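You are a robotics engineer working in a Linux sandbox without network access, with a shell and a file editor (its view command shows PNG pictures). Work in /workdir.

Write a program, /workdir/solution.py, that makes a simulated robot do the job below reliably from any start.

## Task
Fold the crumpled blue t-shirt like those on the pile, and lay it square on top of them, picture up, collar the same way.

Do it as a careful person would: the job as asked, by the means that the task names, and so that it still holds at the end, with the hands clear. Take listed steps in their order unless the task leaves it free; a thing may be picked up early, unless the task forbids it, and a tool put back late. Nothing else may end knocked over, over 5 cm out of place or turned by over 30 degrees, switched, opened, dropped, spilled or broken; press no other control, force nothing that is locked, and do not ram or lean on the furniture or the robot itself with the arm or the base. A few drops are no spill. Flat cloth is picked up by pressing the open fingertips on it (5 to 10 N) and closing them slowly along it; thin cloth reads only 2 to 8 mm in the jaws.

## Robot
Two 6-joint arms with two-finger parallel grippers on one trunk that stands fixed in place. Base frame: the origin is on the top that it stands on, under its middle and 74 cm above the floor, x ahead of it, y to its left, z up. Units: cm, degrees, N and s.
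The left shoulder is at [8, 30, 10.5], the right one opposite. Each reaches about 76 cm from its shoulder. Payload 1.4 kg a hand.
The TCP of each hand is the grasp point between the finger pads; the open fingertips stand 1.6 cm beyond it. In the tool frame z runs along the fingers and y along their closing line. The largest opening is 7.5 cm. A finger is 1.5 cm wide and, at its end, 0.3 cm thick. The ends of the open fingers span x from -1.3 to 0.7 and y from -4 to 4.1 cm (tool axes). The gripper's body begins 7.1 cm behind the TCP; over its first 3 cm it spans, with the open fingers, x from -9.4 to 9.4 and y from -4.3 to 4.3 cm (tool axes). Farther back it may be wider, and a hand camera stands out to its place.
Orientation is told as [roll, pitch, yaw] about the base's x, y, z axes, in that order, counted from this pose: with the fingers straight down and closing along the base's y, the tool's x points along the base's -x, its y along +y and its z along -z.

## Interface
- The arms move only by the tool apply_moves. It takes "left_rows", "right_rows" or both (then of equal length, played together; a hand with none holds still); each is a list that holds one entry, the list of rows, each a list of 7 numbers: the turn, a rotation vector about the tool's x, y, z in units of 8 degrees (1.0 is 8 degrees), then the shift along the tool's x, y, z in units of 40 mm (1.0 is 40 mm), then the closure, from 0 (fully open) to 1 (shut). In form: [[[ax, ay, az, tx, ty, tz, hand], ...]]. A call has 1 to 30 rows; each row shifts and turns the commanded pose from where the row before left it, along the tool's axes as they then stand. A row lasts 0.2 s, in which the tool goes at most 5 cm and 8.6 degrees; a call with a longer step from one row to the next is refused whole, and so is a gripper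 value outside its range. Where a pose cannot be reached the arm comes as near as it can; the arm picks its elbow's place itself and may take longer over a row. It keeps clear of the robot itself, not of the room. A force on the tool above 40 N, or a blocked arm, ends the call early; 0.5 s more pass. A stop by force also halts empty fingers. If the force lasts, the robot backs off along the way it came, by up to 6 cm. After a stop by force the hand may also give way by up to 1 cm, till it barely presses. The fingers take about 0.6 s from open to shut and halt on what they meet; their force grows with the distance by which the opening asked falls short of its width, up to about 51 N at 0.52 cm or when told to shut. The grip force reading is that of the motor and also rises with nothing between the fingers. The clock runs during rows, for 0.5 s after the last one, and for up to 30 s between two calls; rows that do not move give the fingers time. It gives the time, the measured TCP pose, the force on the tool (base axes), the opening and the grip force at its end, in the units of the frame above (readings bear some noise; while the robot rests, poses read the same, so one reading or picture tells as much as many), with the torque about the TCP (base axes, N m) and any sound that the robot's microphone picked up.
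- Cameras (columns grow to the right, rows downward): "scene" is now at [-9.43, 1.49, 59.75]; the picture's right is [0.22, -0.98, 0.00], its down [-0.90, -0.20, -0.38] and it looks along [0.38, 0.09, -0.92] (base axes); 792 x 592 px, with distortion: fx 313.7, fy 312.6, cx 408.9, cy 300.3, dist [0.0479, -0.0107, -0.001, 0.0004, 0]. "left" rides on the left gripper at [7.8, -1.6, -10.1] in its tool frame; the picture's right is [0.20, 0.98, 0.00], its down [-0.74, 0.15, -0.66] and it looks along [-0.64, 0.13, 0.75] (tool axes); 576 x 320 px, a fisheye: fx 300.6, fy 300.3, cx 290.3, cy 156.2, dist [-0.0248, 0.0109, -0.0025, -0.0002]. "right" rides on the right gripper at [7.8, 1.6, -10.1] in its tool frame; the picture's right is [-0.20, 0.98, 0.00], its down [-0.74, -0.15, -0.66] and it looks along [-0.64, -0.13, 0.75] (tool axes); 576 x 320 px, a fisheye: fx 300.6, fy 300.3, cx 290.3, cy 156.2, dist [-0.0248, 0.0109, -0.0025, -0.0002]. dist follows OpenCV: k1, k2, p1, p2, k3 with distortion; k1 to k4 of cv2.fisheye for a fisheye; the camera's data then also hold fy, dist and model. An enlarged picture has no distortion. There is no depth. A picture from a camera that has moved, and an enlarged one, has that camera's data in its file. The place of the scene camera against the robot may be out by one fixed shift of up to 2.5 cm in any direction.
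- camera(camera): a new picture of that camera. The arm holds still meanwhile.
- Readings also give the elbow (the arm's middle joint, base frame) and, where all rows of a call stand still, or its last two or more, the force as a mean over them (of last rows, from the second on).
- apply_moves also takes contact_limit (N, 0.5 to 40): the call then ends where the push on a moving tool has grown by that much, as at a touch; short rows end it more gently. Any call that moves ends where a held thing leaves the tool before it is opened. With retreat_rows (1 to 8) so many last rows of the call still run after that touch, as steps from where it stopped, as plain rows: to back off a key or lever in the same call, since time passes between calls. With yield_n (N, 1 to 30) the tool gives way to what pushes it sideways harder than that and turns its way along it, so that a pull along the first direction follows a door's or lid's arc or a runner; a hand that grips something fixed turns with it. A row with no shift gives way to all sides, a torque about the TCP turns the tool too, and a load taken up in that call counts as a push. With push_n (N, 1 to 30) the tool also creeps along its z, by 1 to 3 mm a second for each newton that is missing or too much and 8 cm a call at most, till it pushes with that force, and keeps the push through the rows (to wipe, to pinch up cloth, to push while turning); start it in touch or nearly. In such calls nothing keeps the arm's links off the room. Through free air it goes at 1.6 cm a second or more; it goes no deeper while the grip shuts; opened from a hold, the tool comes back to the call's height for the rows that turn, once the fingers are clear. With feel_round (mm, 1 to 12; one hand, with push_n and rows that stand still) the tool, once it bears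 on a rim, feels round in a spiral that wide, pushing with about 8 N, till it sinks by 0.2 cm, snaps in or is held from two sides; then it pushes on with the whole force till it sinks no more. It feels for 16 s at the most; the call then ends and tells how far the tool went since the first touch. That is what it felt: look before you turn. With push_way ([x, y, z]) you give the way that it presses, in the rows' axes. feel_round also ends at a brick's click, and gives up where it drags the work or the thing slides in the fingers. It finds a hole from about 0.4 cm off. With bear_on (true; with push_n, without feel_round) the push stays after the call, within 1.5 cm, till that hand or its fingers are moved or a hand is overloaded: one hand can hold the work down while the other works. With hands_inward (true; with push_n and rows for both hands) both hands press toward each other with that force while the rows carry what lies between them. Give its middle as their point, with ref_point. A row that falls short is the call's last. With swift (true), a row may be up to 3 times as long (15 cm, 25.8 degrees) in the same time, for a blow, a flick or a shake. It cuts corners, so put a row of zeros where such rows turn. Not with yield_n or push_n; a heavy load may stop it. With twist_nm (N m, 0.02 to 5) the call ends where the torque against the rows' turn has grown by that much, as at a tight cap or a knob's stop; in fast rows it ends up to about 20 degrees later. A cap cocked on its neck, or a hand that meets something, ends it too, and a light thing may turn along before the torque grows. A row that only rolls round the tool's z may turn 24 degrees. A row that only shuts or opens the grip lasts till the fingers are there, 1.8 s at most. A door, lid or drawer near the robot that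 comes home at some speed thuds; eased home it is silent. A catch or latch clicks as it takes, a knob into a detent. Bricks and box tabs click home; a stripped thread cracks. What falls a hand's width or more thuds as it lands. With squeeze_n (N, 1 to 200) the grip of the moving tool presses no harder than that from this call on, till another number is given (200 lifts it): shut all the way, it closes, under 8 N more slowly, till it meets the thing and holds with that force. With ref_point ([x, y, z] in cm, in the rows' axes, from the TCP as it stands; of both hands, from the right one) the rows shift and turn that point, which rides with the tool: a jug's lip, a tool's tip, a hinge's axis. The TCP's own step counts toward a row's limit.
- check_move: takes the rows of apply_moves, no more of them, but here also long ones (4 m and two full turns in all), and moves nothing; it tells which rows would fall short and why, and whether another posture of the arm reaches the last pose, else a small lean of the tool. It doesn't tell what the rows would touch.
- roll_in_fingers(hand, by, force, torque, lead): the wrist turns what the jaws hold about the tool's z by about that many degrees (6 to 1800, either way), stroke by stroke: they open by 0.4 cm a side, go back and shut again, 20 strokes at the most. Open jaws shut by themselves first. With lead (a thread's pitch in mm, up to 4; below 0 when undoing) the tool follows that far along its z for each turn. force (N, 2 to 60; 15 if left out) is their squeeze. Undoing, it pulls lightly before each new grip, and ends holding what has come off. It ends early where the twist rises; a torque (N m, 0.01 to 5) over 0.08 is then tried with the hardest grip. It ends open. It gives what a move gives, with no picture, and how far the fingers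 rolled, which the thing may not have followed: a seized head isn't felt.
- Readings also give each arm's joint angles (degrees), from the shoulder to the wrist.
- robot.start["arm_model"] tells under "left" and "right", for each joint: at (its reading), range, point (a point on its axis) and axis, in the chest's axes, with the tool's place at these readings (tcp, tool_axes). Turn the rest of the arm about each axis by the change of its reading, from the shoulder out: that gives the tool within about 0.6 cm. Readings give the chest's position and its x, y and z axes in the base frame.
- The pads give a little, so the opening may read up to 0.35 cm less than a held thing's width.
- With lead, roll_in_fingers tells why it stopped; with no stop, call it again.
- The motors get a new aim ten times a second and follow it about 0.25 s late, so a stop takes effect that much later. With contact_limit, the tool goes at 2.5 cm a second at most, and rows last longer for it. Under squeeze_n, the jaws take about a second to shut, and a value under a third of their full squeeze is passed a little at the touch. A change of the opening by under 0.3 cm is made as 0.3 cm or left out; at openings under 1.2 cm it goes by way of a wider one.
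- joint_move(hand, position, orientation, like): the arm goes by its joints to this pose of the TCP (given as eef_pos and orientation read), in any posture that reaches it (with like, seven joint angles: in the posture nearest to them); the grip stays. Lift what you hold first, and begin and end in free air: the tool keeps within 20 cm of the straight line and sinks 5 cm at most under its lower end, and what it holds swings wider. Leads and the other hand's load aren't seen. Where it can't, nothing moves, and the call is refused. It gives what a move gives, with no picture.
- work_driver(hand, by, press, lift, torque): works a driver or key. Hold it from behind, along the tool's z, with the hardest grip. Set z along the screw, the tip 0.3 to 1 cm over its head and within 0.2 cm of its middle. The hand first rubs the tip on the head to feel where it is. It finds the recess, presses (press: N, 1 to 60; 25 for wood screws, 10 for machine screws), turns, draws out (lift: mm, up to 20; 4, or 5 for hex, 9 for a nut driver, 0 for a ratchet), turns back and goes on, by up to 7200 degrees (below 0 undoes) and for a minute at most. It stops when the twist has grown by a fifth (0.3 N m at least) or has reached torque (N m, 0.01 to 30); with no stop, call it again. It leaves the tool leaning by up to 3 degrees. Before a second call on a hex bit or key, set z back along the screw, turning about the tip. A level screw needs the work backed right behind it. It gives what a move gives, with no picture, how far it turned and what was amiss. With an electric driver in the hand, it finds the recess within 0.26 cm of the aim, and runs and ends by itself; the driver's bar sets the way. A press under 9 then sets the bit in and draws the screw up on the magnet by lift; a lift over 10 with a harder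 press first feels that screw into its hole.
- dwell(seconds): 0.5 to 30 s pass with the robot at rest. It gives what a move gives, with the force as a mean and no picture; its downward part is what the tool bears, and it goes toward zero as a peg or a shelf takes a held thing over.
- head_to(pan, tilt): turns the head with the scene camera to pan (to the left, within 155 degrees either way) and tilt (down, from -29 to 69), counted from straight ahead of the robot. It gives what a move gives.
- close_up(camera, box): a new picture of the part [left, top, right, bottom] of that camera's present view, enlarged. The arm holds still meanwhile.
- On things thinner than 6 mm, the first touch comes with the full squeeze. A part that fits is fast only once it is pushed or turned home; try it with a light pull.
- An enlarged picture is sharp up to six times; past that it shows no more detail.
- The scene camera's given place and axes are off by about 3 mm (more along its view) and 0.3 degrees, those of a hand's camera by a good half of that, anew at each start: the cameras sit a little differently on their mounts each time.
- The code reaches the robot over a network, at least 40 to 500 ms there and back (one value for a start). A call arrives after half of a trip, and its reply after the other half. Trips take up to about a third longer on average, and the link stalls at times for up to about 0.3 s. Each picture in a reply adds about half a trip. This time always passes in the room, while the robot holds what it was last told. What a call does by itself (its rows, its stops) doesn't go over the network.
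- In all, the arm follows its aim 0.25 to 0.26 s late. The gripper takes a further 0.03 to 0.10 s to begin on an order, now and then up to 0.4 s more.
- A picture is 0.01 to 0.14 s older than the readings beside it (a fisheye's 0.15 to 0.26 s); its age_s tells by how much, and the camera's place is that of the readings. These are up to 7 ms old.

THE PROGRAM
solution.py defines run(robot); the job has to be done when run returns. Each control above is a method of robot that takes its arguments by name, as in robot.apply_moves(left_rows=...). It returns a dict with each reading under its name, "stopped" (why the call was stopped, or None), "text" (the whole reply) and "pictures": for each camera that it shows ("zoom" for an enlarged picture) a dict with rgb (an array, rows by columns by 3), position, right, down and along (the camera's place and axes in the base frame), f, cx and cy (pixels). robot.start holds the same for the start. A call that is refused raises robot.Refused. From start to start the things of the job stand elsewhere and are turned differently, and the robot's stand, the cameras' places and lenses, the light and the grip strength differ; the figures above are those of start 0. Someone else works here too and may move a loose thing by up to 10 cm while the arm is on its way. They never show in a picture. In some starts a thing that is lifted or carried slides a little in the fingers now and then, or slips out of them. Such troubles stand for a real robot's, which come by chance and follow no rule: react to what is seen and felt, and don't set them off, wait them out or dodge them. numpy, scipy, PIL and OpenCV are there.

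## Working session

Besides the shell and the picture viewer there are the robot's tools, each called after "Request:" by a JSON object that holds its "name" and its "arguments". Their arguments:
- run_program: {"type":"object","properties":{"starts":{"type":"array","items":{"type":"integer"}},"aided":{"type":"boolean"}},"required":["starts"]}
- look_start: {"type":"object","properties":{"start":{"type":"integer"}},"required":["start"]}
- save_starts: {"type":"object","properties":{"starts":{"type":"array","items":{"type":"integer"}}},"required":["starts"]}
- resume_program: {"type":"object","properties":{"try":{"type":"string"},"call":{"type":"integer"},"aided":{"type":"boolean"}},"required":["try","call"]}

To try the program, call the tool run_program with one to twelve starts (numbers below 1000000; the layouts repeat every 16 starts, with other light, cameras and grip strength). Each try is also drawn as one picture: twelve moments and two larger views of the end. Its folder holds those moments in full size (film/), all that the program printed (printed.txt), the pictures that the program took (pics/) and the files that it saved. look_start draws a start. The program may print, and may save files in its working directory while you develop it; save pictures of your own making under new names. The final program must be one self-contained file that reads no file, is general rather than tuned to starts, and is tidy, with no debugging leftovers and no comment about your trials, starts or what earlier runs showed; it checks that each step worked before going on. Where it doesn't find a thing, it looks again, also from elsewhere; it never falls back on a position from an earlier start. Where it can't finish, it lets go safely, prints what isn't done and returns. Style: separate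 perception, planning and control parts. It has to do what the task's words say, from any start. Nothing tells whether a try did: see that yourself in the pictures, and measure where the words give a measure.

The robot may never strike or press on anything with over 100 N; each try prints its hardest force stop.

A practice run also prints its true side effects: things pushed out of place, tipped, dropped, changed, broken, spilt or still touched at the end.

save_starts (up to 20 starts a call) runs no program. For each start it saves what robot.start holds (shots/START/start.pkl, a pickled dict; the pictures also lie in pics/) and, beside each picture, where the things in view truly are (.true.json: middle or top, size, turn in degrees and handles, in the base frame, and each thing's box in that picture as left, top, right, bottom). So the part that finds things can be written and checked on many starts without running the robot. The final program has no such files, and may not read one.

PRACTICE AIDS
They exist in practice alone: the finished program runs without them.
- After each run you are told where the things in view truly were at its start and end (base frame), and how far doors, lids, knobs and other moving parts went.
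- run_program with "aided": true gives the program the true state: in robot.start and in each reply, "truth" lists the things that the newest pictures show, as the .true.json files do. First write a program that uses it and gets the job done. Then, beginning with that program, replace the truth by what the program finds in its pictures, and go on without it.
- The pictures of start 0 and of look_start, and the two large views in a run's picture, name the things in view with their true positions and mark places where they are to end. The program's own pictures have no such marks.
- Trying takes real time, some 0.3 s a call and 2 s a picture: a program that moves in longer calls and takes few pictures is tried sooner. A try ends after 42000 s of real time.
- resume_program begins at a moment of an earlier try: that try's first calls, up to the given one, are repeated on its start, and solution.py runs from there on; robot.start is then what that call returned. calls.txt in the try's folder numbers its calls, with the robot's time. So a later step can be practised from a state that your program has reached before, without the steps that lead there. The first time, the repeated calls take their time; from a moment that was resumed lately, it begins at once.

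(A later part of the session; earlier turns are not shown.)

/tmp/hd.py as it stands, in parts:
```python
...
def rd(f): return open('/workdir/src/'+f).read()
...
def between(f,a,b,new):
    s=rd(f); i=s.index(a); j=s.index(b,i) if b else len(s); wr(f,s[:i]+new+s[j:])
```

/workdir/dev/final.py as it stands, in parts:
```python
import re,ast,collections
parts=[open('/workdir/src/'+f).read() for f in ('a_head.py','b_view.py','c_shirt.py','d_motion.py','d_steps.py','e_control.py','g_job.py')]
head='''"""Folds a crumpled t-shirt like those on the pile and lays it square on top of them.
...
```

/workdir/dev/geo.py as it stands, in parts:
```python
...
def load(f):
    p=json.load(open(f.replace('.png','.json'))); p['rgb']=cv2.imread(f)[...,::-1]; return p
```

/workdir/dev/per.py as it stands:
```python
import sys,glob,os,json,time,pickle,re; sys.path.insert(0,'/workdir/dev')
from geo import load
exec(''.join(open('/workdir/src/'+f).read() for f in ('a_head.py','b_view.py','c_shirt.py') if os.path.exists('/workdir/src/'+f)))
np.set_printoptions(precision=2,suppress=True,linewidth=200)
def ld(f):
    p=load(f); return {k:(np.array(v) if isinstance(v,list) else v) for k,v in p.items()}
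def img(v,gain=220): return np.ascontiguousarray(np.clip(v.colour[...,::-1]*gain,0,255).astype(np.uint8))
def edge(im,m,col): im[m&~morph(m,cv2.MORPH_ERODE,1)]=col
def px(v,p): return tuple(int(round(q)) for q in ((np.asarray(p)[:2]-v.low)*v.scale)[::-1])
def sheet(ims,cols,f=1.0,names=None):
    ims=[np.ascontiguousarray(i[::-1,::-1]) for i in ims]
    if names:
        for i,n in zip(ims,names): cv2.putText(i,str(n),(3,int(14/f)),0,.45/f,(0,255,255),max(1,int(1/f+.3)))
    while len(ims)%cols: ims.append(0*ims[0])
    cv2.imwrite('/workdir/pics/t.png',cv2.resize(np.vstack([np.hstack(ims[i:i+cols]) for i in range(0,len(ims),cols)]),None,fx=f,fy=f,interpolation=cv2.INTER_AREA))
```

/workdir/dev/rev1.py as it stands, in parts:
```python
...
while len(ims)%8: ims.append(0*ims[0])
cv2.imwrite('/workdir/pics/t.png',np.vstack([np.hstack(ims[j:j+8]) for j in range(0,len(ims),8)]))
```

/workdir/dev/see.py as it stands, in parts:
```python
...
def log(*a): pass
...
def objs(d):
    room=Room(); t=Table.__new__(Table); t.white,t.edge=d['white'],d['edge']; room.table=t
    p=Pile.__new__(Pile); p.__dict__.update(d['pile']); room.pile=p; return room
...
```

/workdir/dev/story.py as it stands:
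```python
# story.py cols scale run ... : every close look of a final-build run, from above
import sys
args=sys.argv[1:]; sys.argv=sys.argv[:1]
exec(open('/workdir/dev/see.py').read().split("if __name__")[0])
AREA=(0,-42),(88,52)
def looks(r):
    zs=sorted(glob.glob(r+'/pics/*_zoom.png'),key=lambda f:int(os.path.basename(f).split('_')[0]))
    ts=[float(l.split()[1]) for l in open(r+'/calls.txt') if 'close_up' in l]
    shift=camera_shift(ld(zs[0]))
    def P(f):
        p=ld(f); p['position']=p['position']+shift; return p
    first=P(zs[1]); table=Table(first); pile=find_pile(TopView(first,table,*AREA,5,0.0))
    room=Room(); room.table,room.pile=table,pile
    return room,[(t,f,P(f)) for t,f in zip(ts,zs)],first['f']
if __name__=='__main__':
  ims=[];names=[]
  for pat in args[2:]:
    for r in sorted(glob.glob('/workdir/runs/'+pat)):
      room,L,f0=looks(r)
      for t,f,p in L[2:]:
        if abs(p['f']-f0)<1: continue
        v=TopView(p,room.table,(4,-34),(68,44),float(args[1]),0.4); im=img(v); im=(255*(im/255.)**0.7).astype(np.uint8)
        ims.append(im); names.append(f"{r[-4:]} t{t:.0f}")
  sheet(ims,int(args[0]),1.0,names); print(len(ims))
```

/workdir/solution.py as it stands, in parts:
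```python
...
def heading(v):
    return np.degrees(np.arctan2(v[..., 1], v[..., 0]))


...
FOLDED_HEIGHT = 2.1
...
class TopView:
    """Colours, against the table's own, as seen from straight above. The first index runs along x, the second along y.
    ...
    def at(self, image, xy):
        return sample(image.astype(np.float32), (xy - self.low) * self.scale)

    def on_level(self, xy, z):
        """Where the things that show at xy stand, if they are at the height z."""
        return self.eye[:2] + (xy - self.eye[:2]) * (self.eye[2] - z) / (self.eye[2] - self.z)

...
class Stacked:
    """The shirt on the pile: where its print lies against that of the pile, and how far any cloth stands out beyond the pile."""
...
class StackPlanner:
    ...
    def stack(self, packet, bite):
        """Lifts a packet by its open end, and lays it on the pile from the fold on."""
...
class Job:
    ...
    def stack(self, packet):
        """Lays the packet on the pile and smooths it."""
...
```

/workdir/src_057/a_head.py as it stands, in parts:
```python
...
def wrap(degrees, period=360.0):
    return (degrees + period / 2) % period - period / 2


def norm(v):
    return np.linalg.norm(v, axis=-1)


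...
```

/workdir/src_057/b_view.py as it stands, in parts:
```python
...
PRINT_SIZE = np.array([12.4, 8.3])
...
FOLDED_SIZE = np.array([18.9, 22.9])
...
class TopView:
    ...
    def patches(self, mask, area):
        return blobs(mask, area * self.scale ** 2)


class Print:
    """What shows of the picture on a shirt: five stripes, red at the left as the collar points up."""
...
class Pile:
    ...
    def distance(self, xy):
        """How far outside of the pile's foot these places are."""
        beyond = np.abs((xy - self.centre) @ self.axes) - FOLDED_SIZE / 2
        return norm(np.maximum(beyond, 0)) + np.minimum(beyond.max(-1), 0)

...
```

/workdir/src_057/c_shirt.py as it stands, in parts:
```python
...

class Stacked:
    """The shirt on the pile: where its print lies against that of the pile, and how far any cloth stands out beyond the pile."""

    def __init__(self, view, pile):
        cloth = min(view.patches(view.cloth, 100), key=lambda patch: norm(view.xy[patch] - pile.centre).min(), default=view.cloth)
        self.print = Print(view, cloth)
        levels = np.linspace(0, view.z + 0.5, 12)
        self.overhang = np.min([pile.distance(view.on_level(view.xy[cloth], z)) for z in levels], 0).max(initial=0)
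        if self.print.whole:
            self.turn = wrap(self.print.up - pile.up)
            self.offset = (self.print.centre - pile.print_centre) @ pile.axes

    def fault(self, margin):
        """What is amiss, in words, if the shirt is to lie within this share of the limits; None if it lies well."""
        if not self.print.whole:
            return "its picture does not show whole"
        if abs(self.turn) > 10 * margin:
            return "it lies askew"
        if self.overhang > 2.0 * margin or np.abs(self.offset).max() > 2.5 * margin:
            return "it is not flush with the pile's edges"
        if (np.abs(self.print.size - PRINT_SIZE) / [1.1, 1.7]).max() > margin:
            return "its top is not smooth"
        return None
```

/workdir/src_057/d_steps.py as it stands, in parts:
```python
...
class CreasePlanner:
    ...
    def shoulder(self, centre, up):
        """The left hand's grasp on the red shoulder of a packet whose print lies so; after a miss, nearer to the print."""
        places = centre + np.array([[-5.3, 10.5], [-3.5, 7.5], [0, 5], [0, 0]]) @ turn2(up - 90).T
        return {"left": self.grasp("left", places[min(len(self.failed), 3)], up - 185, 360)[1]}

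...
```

```bash
cd /workdir; ls runs/058_start1002/pics; python3 - <<'EOF'
import cv2,glob,numpy as np
fs=sorted(glob.glob('/workdir/runs/058_start1002/pics/*_zoom.png'))[3:]+sorted(glob.glob('/workdir/runs/058_start1002/pics/*_right.png'))[-3:]
ims=[]
for f in fs:
    im=cv2.imread(f); k=min(480/im.shape[1],360/im.shape[0]); im=cv2.resize(im,None,fx=k,fy=k,interpolation=cv2.INTER_AREA)
    o=np.zeros((360,480,3),np.uint8); o[:im.shape[0],:im.shape[1]]=im; cv2.putText(o,f[-14:],(3,14),0,.5,(0,0,255),1); ims.append(o)
while len(ims)%4: ims.append(0*ims[0])
cv2.imwrite('/workdir/pics/t.png',np.vstack([np.hstack(ims[j:j+4]) for j in range(0,len(ims),4)]))
EOF
```

```text
164_scene.json
164_scene.png
165_zoom.json
165_zoom.png
166_zoom.json
166_zoom.png
167_zoom.json
167_zoom.png
168_zoom.json
168_zoom.png
175_zoom.json
175_zoom.png
178_right.json
178_right.png
184_zoom.json
184_zoom.png
186_right.json
186_right.png
189_right.json
189_right.png
194_zoom.json
194_zoom.png
210_zoom.json
210_zoom.png
225_zoom.json
225_zoom.png
240_zoom.json
240_zoom.png
```

View /workdir/pics/t.png

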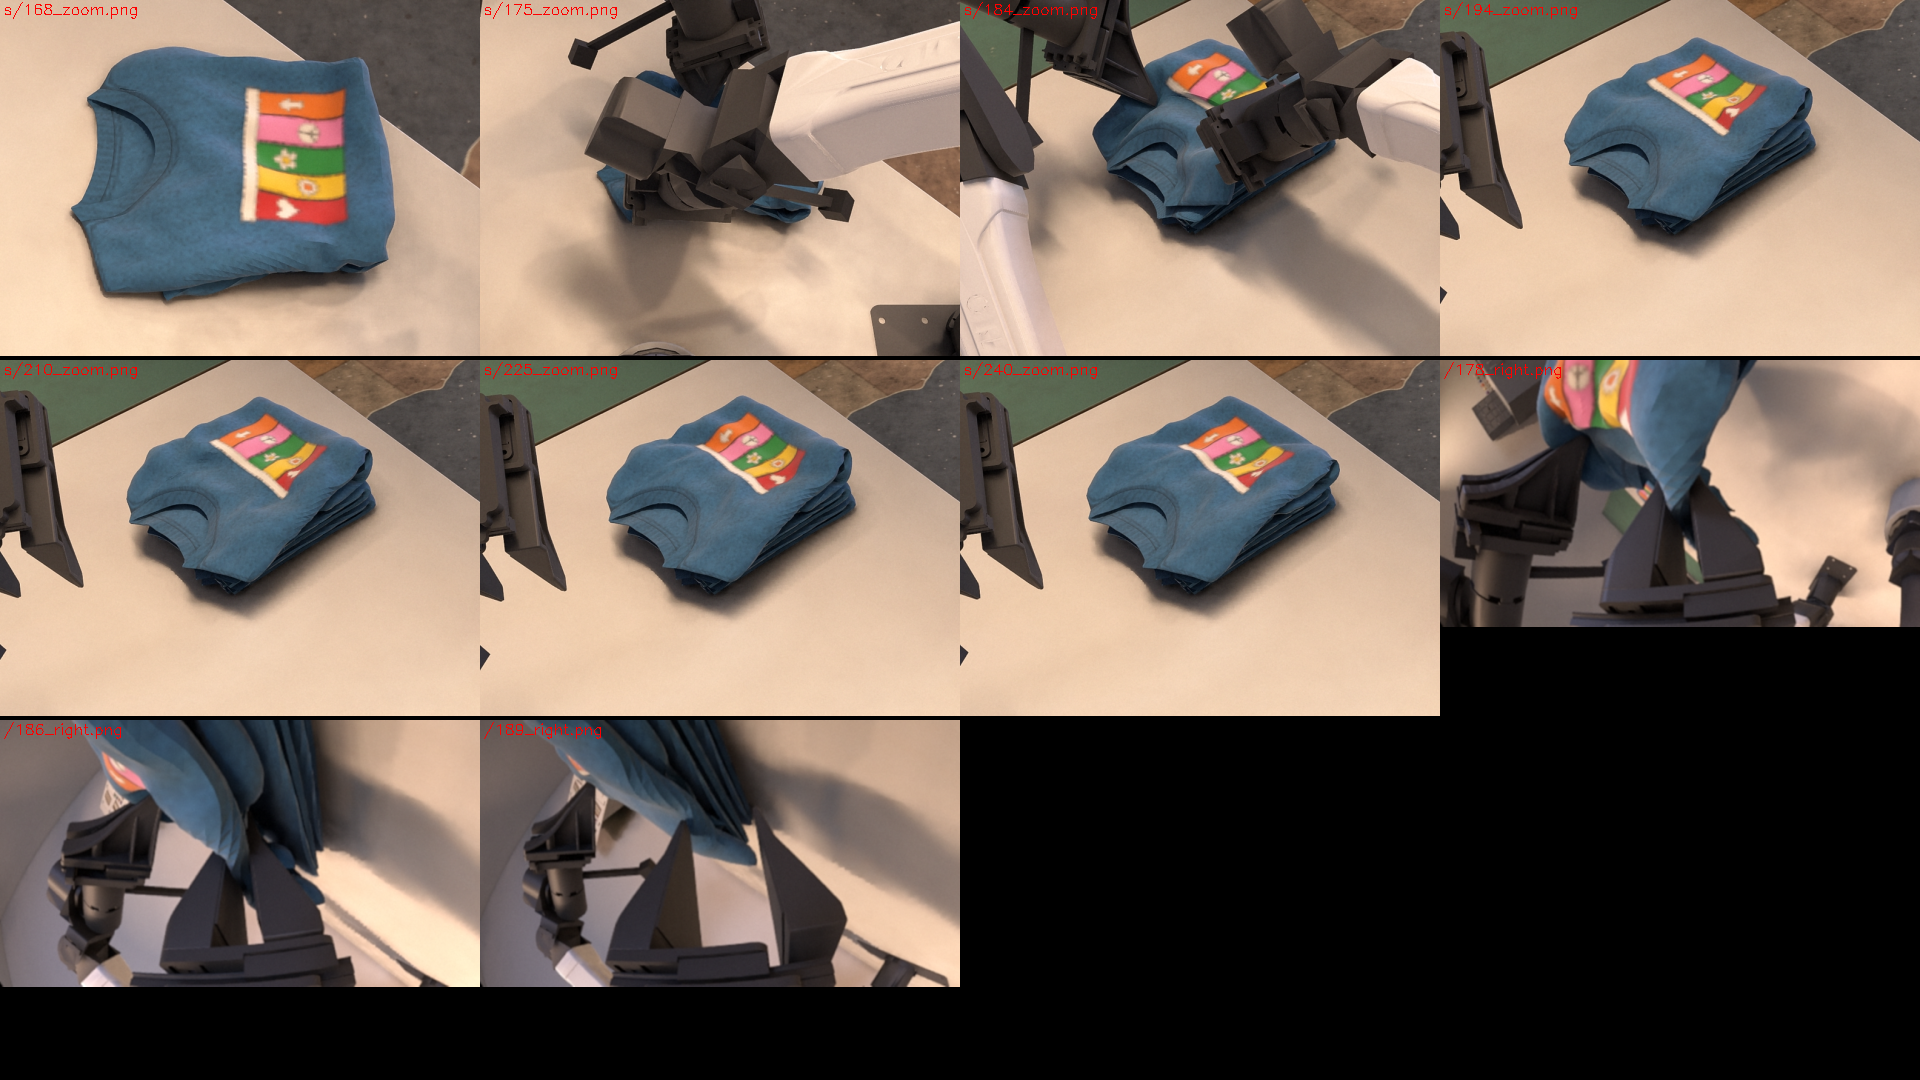

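```bash
cd /workdir; cp final_057.py solution.py; cat > dev/rev2.py <<'EOF'
import sys
args=sys.argv[1:]; sys.argv=sys.argv[:1]
exec(open('/workdir/dev/see.py').read().split("if __name__")[0])
D=pickle.load(open('/tmp/revset.pkl','rb'))
def side(view,pile,sign):
    xy=pile.centre+np.stack(np.meshgrid(sign*np.arange(5,16,0.1),np.arange(-8,8.6,0.25)),-1)@pile.axes.T
    shade=ndimage.gaussian_filter(np.log(view.at(view.colour[...,2],xy)+0.02),0.7)
    step=ndimage.maximum_filter1d(shade,7,origin=3)-shade
    plain=ndimage.minimum_filter1d(view.at(view.blue,xy),9,origin=4)>0.5
    facing=sign*(view.eye[:2]-pile.centre)@pile.axes[:,0]>0
    ends=(view.at(view.cloth,xy)<0.5)|(plain&(step>0.22)&facing); ends[:,:20]=False
    pts=xy[np.arange(len(xy)),ends.argmax(1)]
    z=pile.height+(1.0 if facing else 2.6)
    return ndimage.median_filter(sign*(view.on_level(pts,z)-pile.centre)@pile.axes[:,0],3)
R=[]
for d in D:
    room=objs(d); pile=room.pile
    v=TopView(d['pic'],room.table,pile.centre-22,pile.centre+22,10,pile.height+FOLDED_HEIGHT); S=Stacked(v,pile)
    n,f=side(v,pile,-1),side(v,pile,1); t=d['truth']; tr=''
    if t:
        L=(np.array(t['corners'])[:,:2]-pile.centre)@pile.axes; L=L[np.argsort(heading(L))]; tr='true near %.1f %.1f far %.1f %.1f top %.1f'%(-L[0,0],-L[3,0],L[1,0],L[2,0],t['top_z'])
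    def notch(e):
        h=spatial.ConvexHull(np.r_[np.c_[np.arange(len(e))*.25,e],[[0,0],[(len(e)-1)*.25,0]]]).equations
        return -(np.c_[np.arange(len(e))*.25,e,np.ones(len(e))]@h[h[:,1]>0.01].T).max(1).min()
    print('%-14s near max %.1f med %.1f out %.1f notch %.1f | far max %.1f med %.1f out %.1f notch %.1f | w %.1f over %.1f turn %5.1f off %5.1f %5.1f size %.1f %.1f'%(d['name'],n.max(),np.median(n),n.max()-np.percentile(n,70),notch(n),f.max(),np.median(f),f.max()-np.percentile(f,70),notch(f),n.max()+f.max(),S.overhang,S.turn,*S.offset,*S.print.size),tr)
    R.append((n,f))
print(np.mean([r[0] for r in R],0)[::6].round(1)); print(np.mean([r[1] for r in R],0)[::6].round(1))
EOF
python3 dev/revset.py >/dev/null; python3 dev/rev2.py
```

```text
53s81#11       near max 9.0 med 7.7 out 1.1 notch 1.1 | far max 11.3 med 9.9 out 1.0 notch 0.9 | w 20.3 over 1.7 turn  -8.6 off   0.3   0.4 size 12.8 7.7 true near 9.5 6.9 far 8.9 10.1 top 7.7
53s82#11       near max 9.4 med 8.9 out 0.3 notch 1.0 | far max 11.9 med 10.3 out 0.8 notch 0.8 | w 21.3 over 2.5 turn   2.2 off   0.4  -0.3 size 11.6 8.0 true near 8.5 8.8 far 9.1 10.9 top 8.5
53s84#11       near max 8.9 med 8.4 out 0.2 notch 1.6 | far max 10.7 med 9.7 out 0.5 notch 0.8 | w 19.5 over 1.2 turn  -3.0 off   0.7  -0.2 size 12.7 8.0 true near 9.7 6.8 far 8.9 11.6 top 7.6
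53s85#11       near max 8.9 med 8.5 out 0.3 notch 0.9 | far max 9.5 med 9.2 out 0.2 notch 0.3 | w 18.4 over 0.0 turn  -7.2 off  -0.0  -0.8 size 12.0 8.0 true near 9.9 8.2 far 7.3 9.6 top 7.4
53s86#11       near max 8.1 med 7.8 out 0.2 notch 0.8 | far max 11.4 med 10.9 out 0.2 notch 0.7 | w 19.5 over 1.9 turn  -1.6 off   0.5  -0.8 size 12.5 7.9 true near 8.7 6.5 far 8.9 10.5 top 7.6
53s87#9        near max 8.7 med 8.3 out 0.2 notch 0.8 | far max 10.7 med 9.7 out 0.7 notch 0.4 | w 19.4 over 1.1 turn  -7.0 off  -0.2  -1.4 size 12.0 7.3 true near 9.7 8.4 far 7.6 10.5 top 7.8
53s88#11       near max 9.2 med 7.9 out 0.8 notch 1.3 | far max 10.7 med 10.2 out 0.4 notch 0.5 | w 19.9 over 1.1 turn  -2.1 off   0.2  -0.5 size 12.6 8.0 true near 7.8 8.4 far 9.5 10.9 top 7.6
53s89#11       near max 8.2 med 7.4 out 0.6 notch 1.8 | far max 10.0 med 8.7 out 0.4 notch 0.5 | w 18.2 over 0.4 turn  -7.0 off  -0.1  -1.1 size 12.3 7.7 true near 9.5 9.1 far 7.5 9.6 top 7.5
53s90#11       near max 11.2 med 9.5 out 1.2 notch 3.2 | far max 9.6 med 9.1 out 0.3 notch 0.4 | w 20.8 over 0.1 turn   0.0 off   0.6   0.5 size 12.3 8.0 true near 9.1 11.0 far 9.2 9.8 top 7.3
54s45#12       near max 8.4 med 7.0 out 1.0 notch 0.8 | far max 10.9 med 10.5 out 0.2 notch 0.5 | w 19.3 over 1.4 turn   4.3 off   1.9   0.6 size 12.4 7.7 true near 6.3 8.4 far 10.2 10.2 top 8.0
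54s92#12       near max 11.6 med 10.8 out 0.5 notch 0.6 | far max 9.6 med 9.1 out 0.4 notch 1.2 | w 21.2 over 1.0 turn  13.1 off   1.0   1.2 size 12.8 7.4 true near 7.7 10.7 far 9.5 10.1 top 7.7
54s94#9        near max 11.8 med 10.6 out 1.1 notch 0.6 | far max 10.4 med 8.9 out 0.8 notch 1.7 | w 22.2 over 0.8 turn   5.7 off  -0.4   0.3 size 12.1 7.9 true near 8.9 10.9 far 9.4 9.8 top 7.5
54s95#11       near max 9.8 med 9.0 out 0.4 notch 0.8 | far max 12.0 med 10.3 out 0.9 notch 1.3 | w 21.7 over 2.5 turn  -0.7 off   0.2  -1.3 size 12.2 7.9 true near 8.0 8.1 far 10.5 8.7 top 8.3
54s95#25       near max 10.5 med 9.4 out 0.8 notch 3.1 | far max 9.1 med 8.9 out 0.1 notch 0.2 | w 19.6 over 0.0 turn  -4.5 off  -0.5  -0.7 size 12.2 7.9 true near 9.8 8.8 far 7.6 9.5 top 7.5
54s97#11       near max 9.8 med 9.1 out 0.3 notch 0.6 | far max 10.1 med 8.7 out 0.8 notch 0.8 | w 19.9 over 0.5 turn   0.7 off  -0.9  -0.3 size 11.7 7.9 true near 8.8 8.9 far 7.5 8.7 top 7.8
54s98#12       near max 9.3 med 8.4 out 0.7 notch 0.7 | far max 10.0 med 9.2 out 0.5 notch 0.5 | w 19.3 over 0.6 turn  -0.1 off  -0.4  -0.3 size 12.0 7.7 true near 8.2 8.6 far 8.7 9.0 top 7.6
54s99#11       near max 9.9 med 9.5 out 0.1 notch 0.7 | far max 10.1 med 9.3 out 0.4 notch 0.9 | w 20.0 over 0.6 turn  -0.4 off  -0.7  -1.0 size 12.1 7.8 true near 8.4 9.5 far 9.5 10.6 top 7.3
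54s100#11      near max 10.7 med 10.5 out 0.1 notch 0.6 | far max 10.4 med 9.5 out 0.8 notch 0.7 | w 21.0 over 0.9 turn   1.9 off  -0.4  -0.3 size 11.8 7.8 true near 8.8 7.4 far 9.6 9.9 top 8.2
56s101#13      near max 10.4 med 9.2 out 0.9 notch 0.7 | far max 10.2 med 9.9 out 0.0 notch 0.3 | w 20.6 over 0.7 turn  -2.3 off   0.7  -1.0 size 11.9 7.7 true near 9.6 9.0 far 8.5 9.7 top 7.5
56s101#25      near max 10.3 med 8.9 out 0.8 notch 0.9 | far max 9.0 med 8.7 out 0.2 notch 0.2 | w 19.3 over 0.0 turn  -3.8 off   0.5  -1.4 size 11.7 7.9 true near 8.8 9.7 far 8.0 8.9 top 7.5
56s102#28      near max 10.0 med 8.6 out 0.6 notch 2.2 | far max 10.6 med 9.6 out 0.4 notch 0.6 | w 20.5 over 1.0 turn  -1.9 off   0.1  -0.9 size 12.2 8.0 true near 7.9 7.5 far 8.4 8.0 top 8.5
56s103#22      near max 9.7 med 9.2 out 0.2 notch 1.1 | far max 9.4 med 8.9 out 0.2 notch 0.3 | w 19.1 over 0.0 turn  -8.8 off   0.4  -0.9 size 11.7 8.0 true near 9.3 9.4 far 8.0 9.4 top 7.4
56s106#13      near max 14.8 med 11.4 out 2.3 notch 1.1 | far max 8.0 med 7.1 out 0.2 notch 0.6 | w 22.8 over 1.0 turn   2.3 off  -0.1   0.4 size 12.9 8.0 true near 8.9 12.6 far 9.4 7.6 top 7.2
56s106#26      near max 12.1 med 9.6 out 2.0 notch 2.0 | far max 10.1 med 9.9 out 0.2 notch 0.5 | w 22.2 over 0.6 turn   7.9 off   1.4  -0.4 size 12.7 8.2 true near 7.3 10.9 far 10.0 7.6 top 8.1
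56s112#9       near max 9.9 med 9.3 out 0.5 notch 1.7 | far max 10.9 med 10.1 out 0.6 notch 0.5 | w 20.8 over 1.4 turn  -7.9 off   0.1  -0.3 size 11.9 8.0 true near 9.4 8.5 far 9.2 9.3 top 8.2
56s112#21      near max 10.6 med 9.2 out 0.8 notch 2.2 | far max 11.0 med 10.1 out 0.7 notch 0.7 | w 21.7 over 1.5 turn  -2.3 off   0.1  -0.6 size 11.9 7.8 true near 9.3 9.4 far 8.9 10.1 top 8.0
56s114#13      near max 9.9 med 9.0 out 0.6 notch 1.3 | far max 11.1 med 9.9 out 0.5 notch 0.4 | w 21.0 over 1.6 turn  -6.2 off  -1.1   0.7 size 11.4 7.8 true near 9.3 8.5 far 7.8 9.3 top 8.8
56s114#26      near max 9.4 med 9.1 out 0.2 notch 0.5 | far max 10.8 med 9.7 out 0.5 notch 0.4 | w 20.2 over 1.3 turn  -0.5 off  -0.3   0.4 size 11.4 7.8 true near 8.2 8.3 far 9.0 9.4 top 8.2
56s317#12      near max 10.5 med 10.0 out 0.3 notch 0.4 | far max 10.5 med 9.8 out 0.5 notch 0.5 | w 21.0 over 1.0 turn   6.1 off   0.4   0.3 size 12.7 7.9 true near 7.3 9.6 far 10.1 9.3 top 7.6
57s1002t295    near max 12.1 med 9.9 out 1.3 notch 1.1 | far max 10.0 med 9.1 out 0.6 notch 0.5 | w 22.1 over 0.4 turn   1.7 off   0.7   0.6 size 11.0 8.0 
57s1002t1092   near max 11.1 med 8.5 out 2.3 notch 1.8 | far max 9.9 med 9.6 out 0.2 notch 0.3 | w 21.0 over 0.4 turn   3.9 off   1.1   0.2 size 12.1 7.8 
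57s1003t262    near max 10.2 med 9.6 out 0.3 notch 0.8 | far max 12.1 med 11.0 out 0.4 notch 0.2 | w 22.3 over 2.6 turn  -7.9 off   0.7  -0.8 size 12.3 7.7 
57s1003t581    near max 10.5 med 9.5 out 0.5 notch 0.7 | far max 12.6 med 10.3 out 1.1 notch 1.0 | w 23.1 over 3.0 turn  -0.5 off   0.4  -0.6 size 12.4 7.8 
57s1003t882    near max 11.1 med 10.0 out 0.5 notch 0.8 | far max 11.5 med 10.3 out 0.8 notch 0.5 | w 22.6 over 1.9 turn  -5.5 off  -0.2  -0.9 size 12.3 7.6 
57s1003t1189   near max 10.6 med 9.3 out 0.7 notch 1.3 | far max 10.7 med 9.6 out 0.3 notch 0.9 | w 21.3 over 1.2 turn  -4.1 off   0.6  -1.8 size 12.4 7.0 
57s1004t253    near max 10.4 med 8.8 out 0.4 notch 0.7 | far max 11.2 med 10.4 out 0.4 notch 0.3 | w 21.5 over 1.7 turn   4.8 off   2.5   1.0 size 13.3 7.5 
57s1004t728    near max 12.6 med 11.2 out 0.7 notch 0.8 | far max 10.4 med 9.4 out 0.6 notch 1.9 | w 23.0 over 0.9 turn  14.1 off   0.4   0.5 size 12.4 7.7 
57s1004t1009   near max 9.7 med 8.8 out 0.2 notch 0.6 | far max 11.1 med 10.1 out 0.5 notch 0.6 | w 20.8 over 1.6 turn   7.0 off   2.4   0.3 size 13.1 7.5 
57s1004t1294   near max 11.1 med 9.3 out 0.3 notch 0.9 | far max 10.1 med 10.0 out 0.0 notch 0.3 | w 21.1 over 0.6 turn   2.7 off   1.8   0.1 size 12.6 7.8 
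57s1005t342    near max 9.3 med 8.5 out 0.4 notch 0.6 | far max 11.2 med 10.7 out 0.4 notch 0.4 | w 20.6 over 1.7 turn  -0.1 off   2.6   0.3 size 12.9 7.9 
57s1005t1321   near max 9.6 med 9.0 out 0.2 notch 1.5 | far max 10.9 med 10.3 out 0.2 notch 0.5 | w 20.6 over 1.4 turn   7.9 off   2.5   0.4 size 12.8 7.5 
57s1006t230    near max 10.2 med 9.0 out 1.1 notch 1.2 | far max 10.3 med 9.9 out 0.2 notch 0.8 | w 20.5 over 0.7 turn  -4.5 off   1.1   0.2 size 12.2 7.8 
57s1007t264    near max 10.3 med 8.8 out 0.9 notch 1.0 | far max 10.2 med 9.4 out 0.6 notch 0.4 | w 20.4 over 0.7 turn  -1.5 off   0.6  -0.5 size 12.5 7.9 
57s1008t258    near max 9.7 med 9.4 out 0.2 notch 1.0 | far max 10.9 med 9.8 out 0.5 notch 0.4 | w 20.6 over 1.4 turn  -6.1 off  -0.4  -0.2 size 11.9 7.9 
57s1009t565    near max 9.8 med 8.7 out 0.5 notch 1.1 | far max 10.8 med 9.6 out 0.8 notch 0.7 | w 20.6 over 1.2 turn   4.3 off  -0.5  -0.3 size 12.0 8.0 
57s1010t533    near max 10.2 med 9.6 out 0.1 notch 1.7 | far max 9.6 med 9.1 out 0.2 notch 0.4 | w 19.9 over 0.2 turn  -1.1 off  -0.8   0.3 size 12.1 7.5 
57s1011t263    near max 10.5 med 9.8 out 0.5 notch 1.3 | far max 9.5 med 9.2 out 0.1 notch 0.3 | w 20.0 over 0.0 turn  -1.3 off  -0.6  -0.5 size 12.3 8.0 
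57s1012t688    near max 10.9 med 10.3 out 0.3 notch 1.0 | far max 11.0 med 9.7 out 1.1 notch 1.4 | w 21.8 over 1.4 turn   5.5 off  -0.7   0.1 size 12.1 8.0 
57s1013t497    near max 9.8 med 9.6 out 0.1 notch 0.8 | far max 9.7 med 8.6 out 0.8 notch 0.6 | w 19.5 over 0.1 turn  -1.2 off   0.1  -0.7 size 12.4 7.6 Traceback (most recent call last):
  File "/workdir/dev/rev2.py", line 25, in <module>
    print('%-14s near max %.1f med %.1f out %.1f notch %.1f | far max %.1f med %.1f out %.1f notch %.1f | w %.1f over %.1f turn %5.1f off %5.1f %5.1f size %.1f %.1f'%(d['name'],n.max(),np.median(n),n.max()-np.percentile(n,70),notch(n),f.max(),np.median(f),f.max()-np.percentile(f,70),notch(f),n.max()+f.max(),S.overhang,S.turn,*S.offset,*S.print.size),tr)
                                                                                                                                                                                                                                                                                                                                ^^^^^^
AttributeError: 'Stacked' object has no attribute 'turn'
```

```bash
cd /workdir; python3 - <<'EOF'
s=open('dev/rev2.py').read().split('R=[]')[0].replace('(1.0 if facing else 2.6)','(0.5 if facing else 2.8)')
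s+='''
X=[];al=np.arange(-8,8.6,0.25)
for d in D:
    room=objs(d); pile=room.pile
    v=TopView(d['pic'],room.table,pile.centre-22,pile.centre+22,10,pile.height+FOLDED_HEIGHT); S=Stacked(v,pile)
    if not d['truth'] or not S.print.whole or d['name'].startswith('58'): continue
    n,f=side(v,pile,-1),side(v,pile,1); t=d['truth']
    L=(np.array(t['corners'])[:,:2]-pile.centre)@pile.axes; L=L[np.argsort(heading(L))]
    tt=np.mean([heading(L[1]-L[0]),heading(L[2]-L[3]),heading(L[2]-L[1])-90,heading(L[3]-L[0])-90])
    k=np.polyfit(al,(f-n)/2,1)
    X.append([tt,S.turn,-np.degrees(k[0]),L[:,0].mean(),S.offset[0],S.offset[0]-0.1*S.turn,k[1],L[:2,1].mean(),S.offset[1],max(-L[0,0],-L[3,0]),n.max(),pile.centre[0],d['name'].startswith('53')])
X=np.array(X,float)
def cmp(l,a,b): print(l,'bias %.2f sd %.2f corr %.2f'%((b-a).mean(),(b-a).std(),np.corrcoef(a,b)[0,1]))
cmp('turn print',X[:,0],X[:,1]); cmp('turn sides',X[:,0],X[:,2]); cmp('turn mean',X[:,0],(X[:,1]+X[:,2])/2)
cmp('across print',X[:,3],X[:,4]); cmp('across print-turn',X[:,3],X[:,5]); cmp('across sides',X[:,3],X[:,6]); cmp('across mean',X[:,3],(X[:,6]+X[:,5])/2)
cmp('waist',X[:,7]+11.45,X[:,8]); cmp('near',X[:,9],X[:,10])
tt=X[:,0]+4*X[:,12]; print('true turn vs x',np.polyfit(X[:,11]-46,tt,1),np.std(tt-np.polyval(np.polyfit(X[:,11],tt,1),X[:,11])))
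print('true across vs x',np.polyfit(X[:,11]-46,X[:,3],1),X[:,3].std())
print(np.c_[X[:,11],tt,X[:,3]].round(1).tolist())
'''
open('dev/rev3.py','w').write(s)
EOF
python3 dev/rev3.py
```

```text
turn print bias -0.42 sd 3.37 corr 0.76
turn sides bias 2.59 sd 3.20 corr 0.66
turn mean bias 1.08 sd 2.28 corr 0.83
across print bias -0.06 sd 0.68 corr 0.37
across print-turn bias 0.05 sd 0.78 corr 0.21
across sides bias 0.16 sd 0.48 corr 0.74
across mean bias 0.11 sd 0.55 corr 0.55
waist bias -1.30 sd 0.57 corr 0.57
near bias 0.13 sd 0.90 corr 0.75
true turn vs x [ 0.6  -0.54] 2.374601396826023
true across vs x [0.  0.2] 0.570796085128444
[[46.7, -0.9, 0.6], [43.1, 0.7, 0.7], [46.5, -4.0, 1.0], [46.6, -1.3, -0.3], [46.7, -0.3, 1.0], [46.6, -3.4, 0.0], [53.6, 2.7, 1.1], [53.7, 0.1, -0.4], [53.7, 5.6, -0.2], [54.5, 3.9, 1.4], [53.5, 4.5, 0.3], [46.7, 2.5, -0.2], [46.4, 2.2, 0.7], [46.4, -3.9, -0.4], [46.3, 0.1, -0.4], [43.2, -0.9, 0.2], [46.5, 0.1, 0.6], [46.7, -2.2, 0.8], [46.3, -1.4, -0.1], [46.1, -0.8, -0.4], [46.8, -0.2, 0.2], [46.8, -3.3, -0.3], [53.6, 7.5, -1.1], [52.7, 9.8, -0.1], [43.0, -1.4, 0.1], [42.9, -0.2, 0.1], [42.9, -3.7, -0.2], [42.9, -0.6, 0.5], [55.8, 4.9, 0.6]]
```

```bash
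cd /workdir; python3 - <<'EOF'
exec(open('/tmp/hd.py').read())
s=rd('c_shirt.py'); i=s.index('class Stacked:'); print(repr(s[i:][-200:]))
between('c_shirt.py','class Stacked:',None,'''class Stacked:
    """The shirt on the pile: how its print and its sides lie against the pile, and how far any cloth stands out beyond it."""

    ACROSS, ALONG = np.arange(5, 16, 0.1), np.arange(-8, 8.6, 0.25)

    def __init__(self, view, pile):
        cloth = min(view.patches(view.cloth, 100), key=lambda patch: norm(view.xy[patch] - pile.centre).min(), default=view.cloth)
        self.print = Print(view, cloth)
        if not self.print.whole:
            return
        levels = np.linspace(0, view.z + 0.5, 12)
        self.overhang = np.min([pile.distance(view.on_level(view.xy[cloth], z)) for z in levels], 0).max(initial=0)
        sides = np.array([self.side(view, pile, sign) for sign in (-1, 1)])
        slope, middle = np.polyfit(self.ALONG, (sides[1] - sides[0]) / 2, 1)
        across, along = (self.print.centre - pile.print_centre) @ pile.axes
        self.turn = (wrap(self.print.up - pile.up) - np.degrees(slope)) / 2
        self.offset, self.off_middle = np.array([middle, along]), across - middle
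        self.excess = sides.max(1) - FOLDED_SIZE[0] / 2
        self.flap = max((sides[:, k] - sides[:, k - 24:k - 12].max(1)).max() for k in np.flatnonzero(self.ALONG > 0))

    def side(self, view, pile, sign):
        """How far from the pile's middle the top shirt ends at one side (sign 1: the orange one), from its fold to its shoulder.

        The side that faces the camera shows as a step of shade against the pile, the other one against the table."""
        xy = pile.centre + np.stack(np.meshgrid(sign * self.ACROSS, self.ALONG), -1) @ pile.axes.T
        facing = sign * (view.eye[:2] - pile.centre) @ pile.axes[:, 0] > 0
        shade = ndimage.gaussian_filter(np.log(view.at(view.colour[..., 2], xy) + 0.02), 0.7)
        step = ndimage.maximum_filter1d(shade, 7, origin=3) - shade > 0.22
        plain = ndimage.minimum_filter1d(view.at(view.blue, xy), 9, origin=4) > 0.5
        beyond = ((view.at(view.cloth, xy) < 0.5) | (step & plain & facing)) & (self.ACROSS >= 7)
        ends = view.on_level(xy[np.arange(len(xy)), beyond.argmax(1)], pile.height + (0.5 if facing else 2.8))
        return ndimage.median_filter(sign * (ends - pile.centre) @ pile.axes[:, 0], 3)

    def fault(self, margin):
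        """What is amiss, in words, if the shirt is to lie within this share of the limits; None if it lies well."""
        if not self.print.whole:
            return "its picture does not show whole"
        shares = {"it lies askew": abs(self.turn) / 9,
                  "it is not flush with the pile's edges": max(self.overhang / 2.0, np.abs(np.r_[self.offset, self.excess]).max() / 2.5),
                  "it is not as wide as the pile": abs(self.excess.sum()) / 2.8,
                  "its collar is not in the middle": abs(self.off_middle) / 2.5,
                  "a corner sticks out": self.flap / 1.8,
                  "its top is not smooth": (np.abs(self.print.size - PRINT_SIZE) / [1.1, 1.7]).max()}
        worst = max(shares, key=shares.get)
        return worst if shares[worst] > margin else None
''')
EOF
cat > dev/rev4.py <<'EOF'
import sys
args=sys.argv[1:]; sys.argv=sys.argv[:1]
exec(open('/workdir/dev/see.py').read().split("if __name__")[0])
D=[d for d in pickle.load(open('/tmp/revset.pkl','rb')) if not d['name'].startswith('58') and (not args or d['name'].startswith(tuple(args)))]
for d in D:
    room=objs(d); pile=room.pile
    v=TopView(d['pic'],room.table,pile.centre-22,pile.centre+22,10,pile.height+FOLDED_HEIGHT); S=Stacked(v,pile)
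    if not S.print.whole: print(d['name'],'no print'); continue
    print('%-13s over %.1f turn %5.1f off %4.1f %4.1f mid %4.1f exc %4.1f %4.1f w %4.1f flap %4.1f size %.1f %.1f'%(d['name'],S.overhang,S.turn,*S.offset,S.off_middle,*S.excess,S.excess.sum(),S.flap,*S.print.size),'|',(S.fault(0.72) or '')[:22],'|',(S.fault(1) or '')[:22])
EOF
python3 dev/rev4.py; grep -n PRINT_SIZE src/b_view.py | head -1
```

```text
'           return "it is not flush with the pile\'s edges"\n        if (np.abs(self.print.size - PRINT_SIZE) / [1.1, 1.7]).max() > margin:\n            return "its top is not smooth"\n        return None\n'
53s81#11      over 1.7 turn  -6.9 off  1.2  0.4 mid -0.9 exc -0.9  1.6 w  0.7 flap  1.3 size 12.8 7.7 | it is not flush with t | 
53s82#11      over 2.5 turn   2.1 off  0.8 -0.3 mid -0.4 exc -0.4  2.2 w  1.8 flap  1.6 size 11.6 8.0 | it is not flush with t | it is not flush with t
53s84#11      over 1.2 turn  -3.3 off  0.9 -0.2 mid -0.2 exc -1.0  1.0 w -0.0 flap  0.9 size 12.7 8.0 |  | 
53s85#11      over 0.0 turn  -4.1 off  0.4 -0.8 mid -0.4 exc -1.0 -0.2 w -1.2 flap  0.4 size 12.0 8.0 |  | 
53s86#11      over 1.9 turn  -1.8 off  1.6 -0.8 mid -1.1 exc -1.7  1.7 w -0.1 flap  0.5 size 12.5 7.9 | it is not flush with t | 
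53s87#9       over 1.1 turn  -4.3 off  0.7 -1.4 mid -0.9 exc -1.1  1.0 w -0.2 flap  0.7 size 12.0 7.3 |  | 
53s88#11      over 1.1 turn   1.2 off  1.2 -0.5 mid -0.9 exc -0.7  0.9 w  0.2 flap  0.9 size 12.6 8.0 |  | 
53s89#11      over 0.4 turn  -1.0 off  0.7 -1.1 mid -0.8 exc -1.8  0.2 w -1.6 flap  0.9 size 12.3 7.7 |  | 
53s90#11      over 0.1 turn   0.8 off -0.1  0.5 mid  0.6 exc  1.2 -0.1 w  1.1 flap  1.2 size 12.3 8.0 |  | 
54s45#12      over 1.4 turn   2.3 off  1.7  0.6 mid  0.2 exc -1.6  1.2 w -0.4 flap  0.8 size 12.4 7.7 |  | 
54s92#12      over 1.0 turn   9.6 off -0.4  1.2 mid  1.5 exc  1.7 -0.1 w  1.6 flap  1.2 size 12.8 7.4 | it lies askew | it lies askew
54s94#9       over 0.8 turn   4.2 off -0.6  0.3 mid  0.3 exc  2.0  0.7 w  2.7 flap  1.7 size 12.1 7.9 | it is not as wide as t | 
54s95#11      over 2.5 turn  -0.4 off  0.8 -1.3 mid -0.6 exc -0.1  2.2 w  2.1 flap  1.7 size 12.2 7.9 | it is not flush with t | it is not flush with t
54s95#25      over 0.0 turn  -1.7 off -0.1 -0.7 mid -0.4 exc  0.6 -0.6 w -0.0 flap  0.5 size 12.2 7.9 |  | 
54s97#11      over 0.5 turn   0.1 off -0.1 -0.3 mid -0.8 exc -0.0  0.4 w  0.4 flap  1.5 size 11.7 7.9 | a corner sticks out | 
54s98#12      over 0.6 turn   0.6 off  0.5 -0.3 mid -0.9 exc -0.5  0.4 w -0.2 flap  0.9 size 12.0 7.7 |  | 
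54s99#11      over 0.6 turn   1.0 off  0.1 -1.0 mid -0.9 exc  0.1  0.4 w  0.5 flap  0.9 size 12.1 7.8 |  | 
54s100#11     over 0.9 turn   3.3 off -0.1 -0.3 mid -0.3 exc  0.8  0.7 w  1.5 flap  1.2 size 11.8 7.8 |  | 
56s101#13     over 0.7 turn   0.1 off  0.4 -1.0 mid  0.3 exc  0.6  0.5 w  1.1 flap  0.8 size 11.9 7.7 |  | 
56s101#25     over 0.0 turn   0.8 off -0.1 -1.4 mid  0.6 exc  0.4 -0.7 w -0.2 flap  0.8 size 11.7 7.9 |  | 
56s102#28     over 1.0 turn  -1.4 off  0.6 -0.9 mid -0.5 exc  0.1  0.9 w  1.0 flap  1.0 size 12.2 8.0 |  | 
56s103#22     over 0.0 turn  -2.5 off -0.0 -0.9 mid  0.4 exc -0.2 -0.3 w -0.5 flap  0.3 size 11.7 8.0 |  | 
56s106#13     over 1.0 turn   7.8 off -2.0  0.4 mid  1.9 exc  4.9 -1.7 w  3.2 flap  2.3 size 12.9 8.0 | it is not flush with t | it is not flush with t
56s106#26     over 0.6 turn   7.5 off  0.2 -0.4 mid  1.1 exc  2.2  0.4 w  2.6 flap  2.0 size 12.7 8.2 | a corner sticks out | a corner sticks out
56s112#9      over 1.4 turn  -3.9 off  0.5 -0.3 mid -0.4 exc  0.1  1.3 w  1.4 flap  0.6 size 11.9 8.0 | it is not flush with t | 
56s112#21     over 1.5 turn  -0.6 off  0.4 -0.6 mid -0.3 exc  0.8  1.4 w  2.2 flap  1.1 size 11.9 7.8 | it is not as wide as t | 
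56s114#13     over 1.6 turn  -3.1 off  0.5  0.7 mid -1.6 exc  0.1  1.4 w  1.5 flap  1.0 size 11.4 7.8 | its top is not smooth | 
56s114#26     over 1.3 turn  -0.2 off  0.6  0.4 mid -0.9 exc -0.5  1.1 w  0.7 flap  0.7 size 11.4 7.8 | its top is not smooth | 
56s317#12     over 1.0 turn   5.6 off  0.4  0.3 mid  0.1 exc  0.6  0.8 w  1.4 flap  1.3 size 12.7 7.9 | a corner sticks out | 
57s1002t295   over 0.4 turn   4.6 off -0.3  0.6 mid  1.0 exc  2.1  0.2 w  2.4 flap  1.3 size 11.0 8.0 | its top is not smooth | its top is not smooth
57s1002t1092  over 0.4 turn   5.8 off  0.5  0.2 mid  0.6 exc  1.1  0.1 w  1.3 flap  2.3 size 12.1 7.8 | a corner sticks out | a corner sticks out
57s1003t262   over 2.6 turn  -1.3 off  0.9 -0.8 mid -0.2 exc  0.3  2.4 w  2.7 flap  0.9 size 12.3 7.7 | it is not flush with t | it is not flush with t
57s1003t581   over 3.0 turn   0.6 off  0.8 -0.6 mid -0.4 exc  0.6  2.9 w  3.5 flap  1.9 size 12.4 7.8 | it is not flush with t | it is not flush with t
57s1003t882   over 1.9 turn  -0.6 off  0.3 -0.9 mid -0.5 exc  1.3  1.8 w  3.0 flap  1.1 size 12.3 7.6 | it is not as wide as t | it is not as wide as t
57s1003t1189  over 1.2 turn  -2.5 off  0.4 -1.8 mid  0.2 exc  0.8  1.0 w  1.7 flap  1.6 size 12.4 7.0 | a corner sticks out | 
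57s1004t253   over 1.7 turn   6.6 off  0.9  1.0 mid  1.6 exc  0.4  1.4 w  1.8 flap  1.1 size 13.3 7.5 | it is not flush with t | 
57s1004t728   over 0.9 turn  10.3 off -0.6  0.5 mid  1.0 exc  2.7  0.6 w  3.3 flap  1.5 size 12.4 7.7 | it is not as wide as t | it is not as wide as t
57s1004t1009  over 1.6 turn   4.0 off  1.0  0.3 mid  1.4 exc -0.2  1.3 w  1.1 flap  0.9 size 13.1 7.5 | it is not flush with t | 
57s1004t1294  over 0.6 turn   4.8 off  0.3  0.1 mid  1.5 exc  1.1  0.3 w  1.4 flap  1.5 size 12.6 7.8 | a corner sticks out | 
57s1005t342   over 1.7 turn   2.8 off  1.4  0.3 mid  1.2 exc -0.6  1.5 w  0.9 flap  1.1 size 12.9 7.9 | it is not flush with t | 
57s1005t1321  over 1.4 turn   8.1 off  1.1  0.4 mid  1.4 exc -0.3  1.2 w  0.9 flap  1.4 size 12.8 7.5 | it lies askew | 
57s1006t230   over 0.7 turn  -1.5 off  0.5  0.2 mid  0.6 exc  0.3  0.6 w  0.9 flap  1.0 size 12.2 7.8 |  | 
57s1007t264   over 0.7 turn   1.2 off  0.4 -0.5 mid  0.2 exc  0.4  0.5 w  0.8 flap  0.8 size 12.5 7.9 |  | 
57s1008t258   over 1.4 turn  -3.6 off  0.3 -0.2 mid -0.7 exc -0.2  1.2 w  1.1 flap  1.3 size 11.9 7.9 |  | 
57s1009t565   over 1.2 turn   3.4 off  0.5 -0.3 mid -1.0 exc -0.0  1.1 w  1.1 flap  1.1 size 12.0 8.0 |  | 
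57s1010t533   over 0.2 turn  -2.7 off -0.1  0.3 mid -0.7 exc  0.4 -0.0 w  0.4 flap  0.7 size 12.1 7.5 |  | 
57s1011t263   over 0.0 turn   1.5 off -0.2 -0.5 mid -0.5 exc  0.6 -0.2 w  0.4 flap  1.1 size 12.3 8.0 |  | 
57s1012t688   over 1.4 turn   3.5 off  0.0  0.1 mid -0.7 exc  1.0  1.3 w  2.3 flap  1.4 size 12.1 8.0 | it is not as wide as t | 
57s1013t497   over 0.1 turn  -1.3 off -0.3 -0.7 mid  0.4 exc -0.1 -0.0 w -0.1 flap  0.7 size 12.4 7.6 |  | 
5:PRINT_SIZE = np.array([12.4, 8.3])
```

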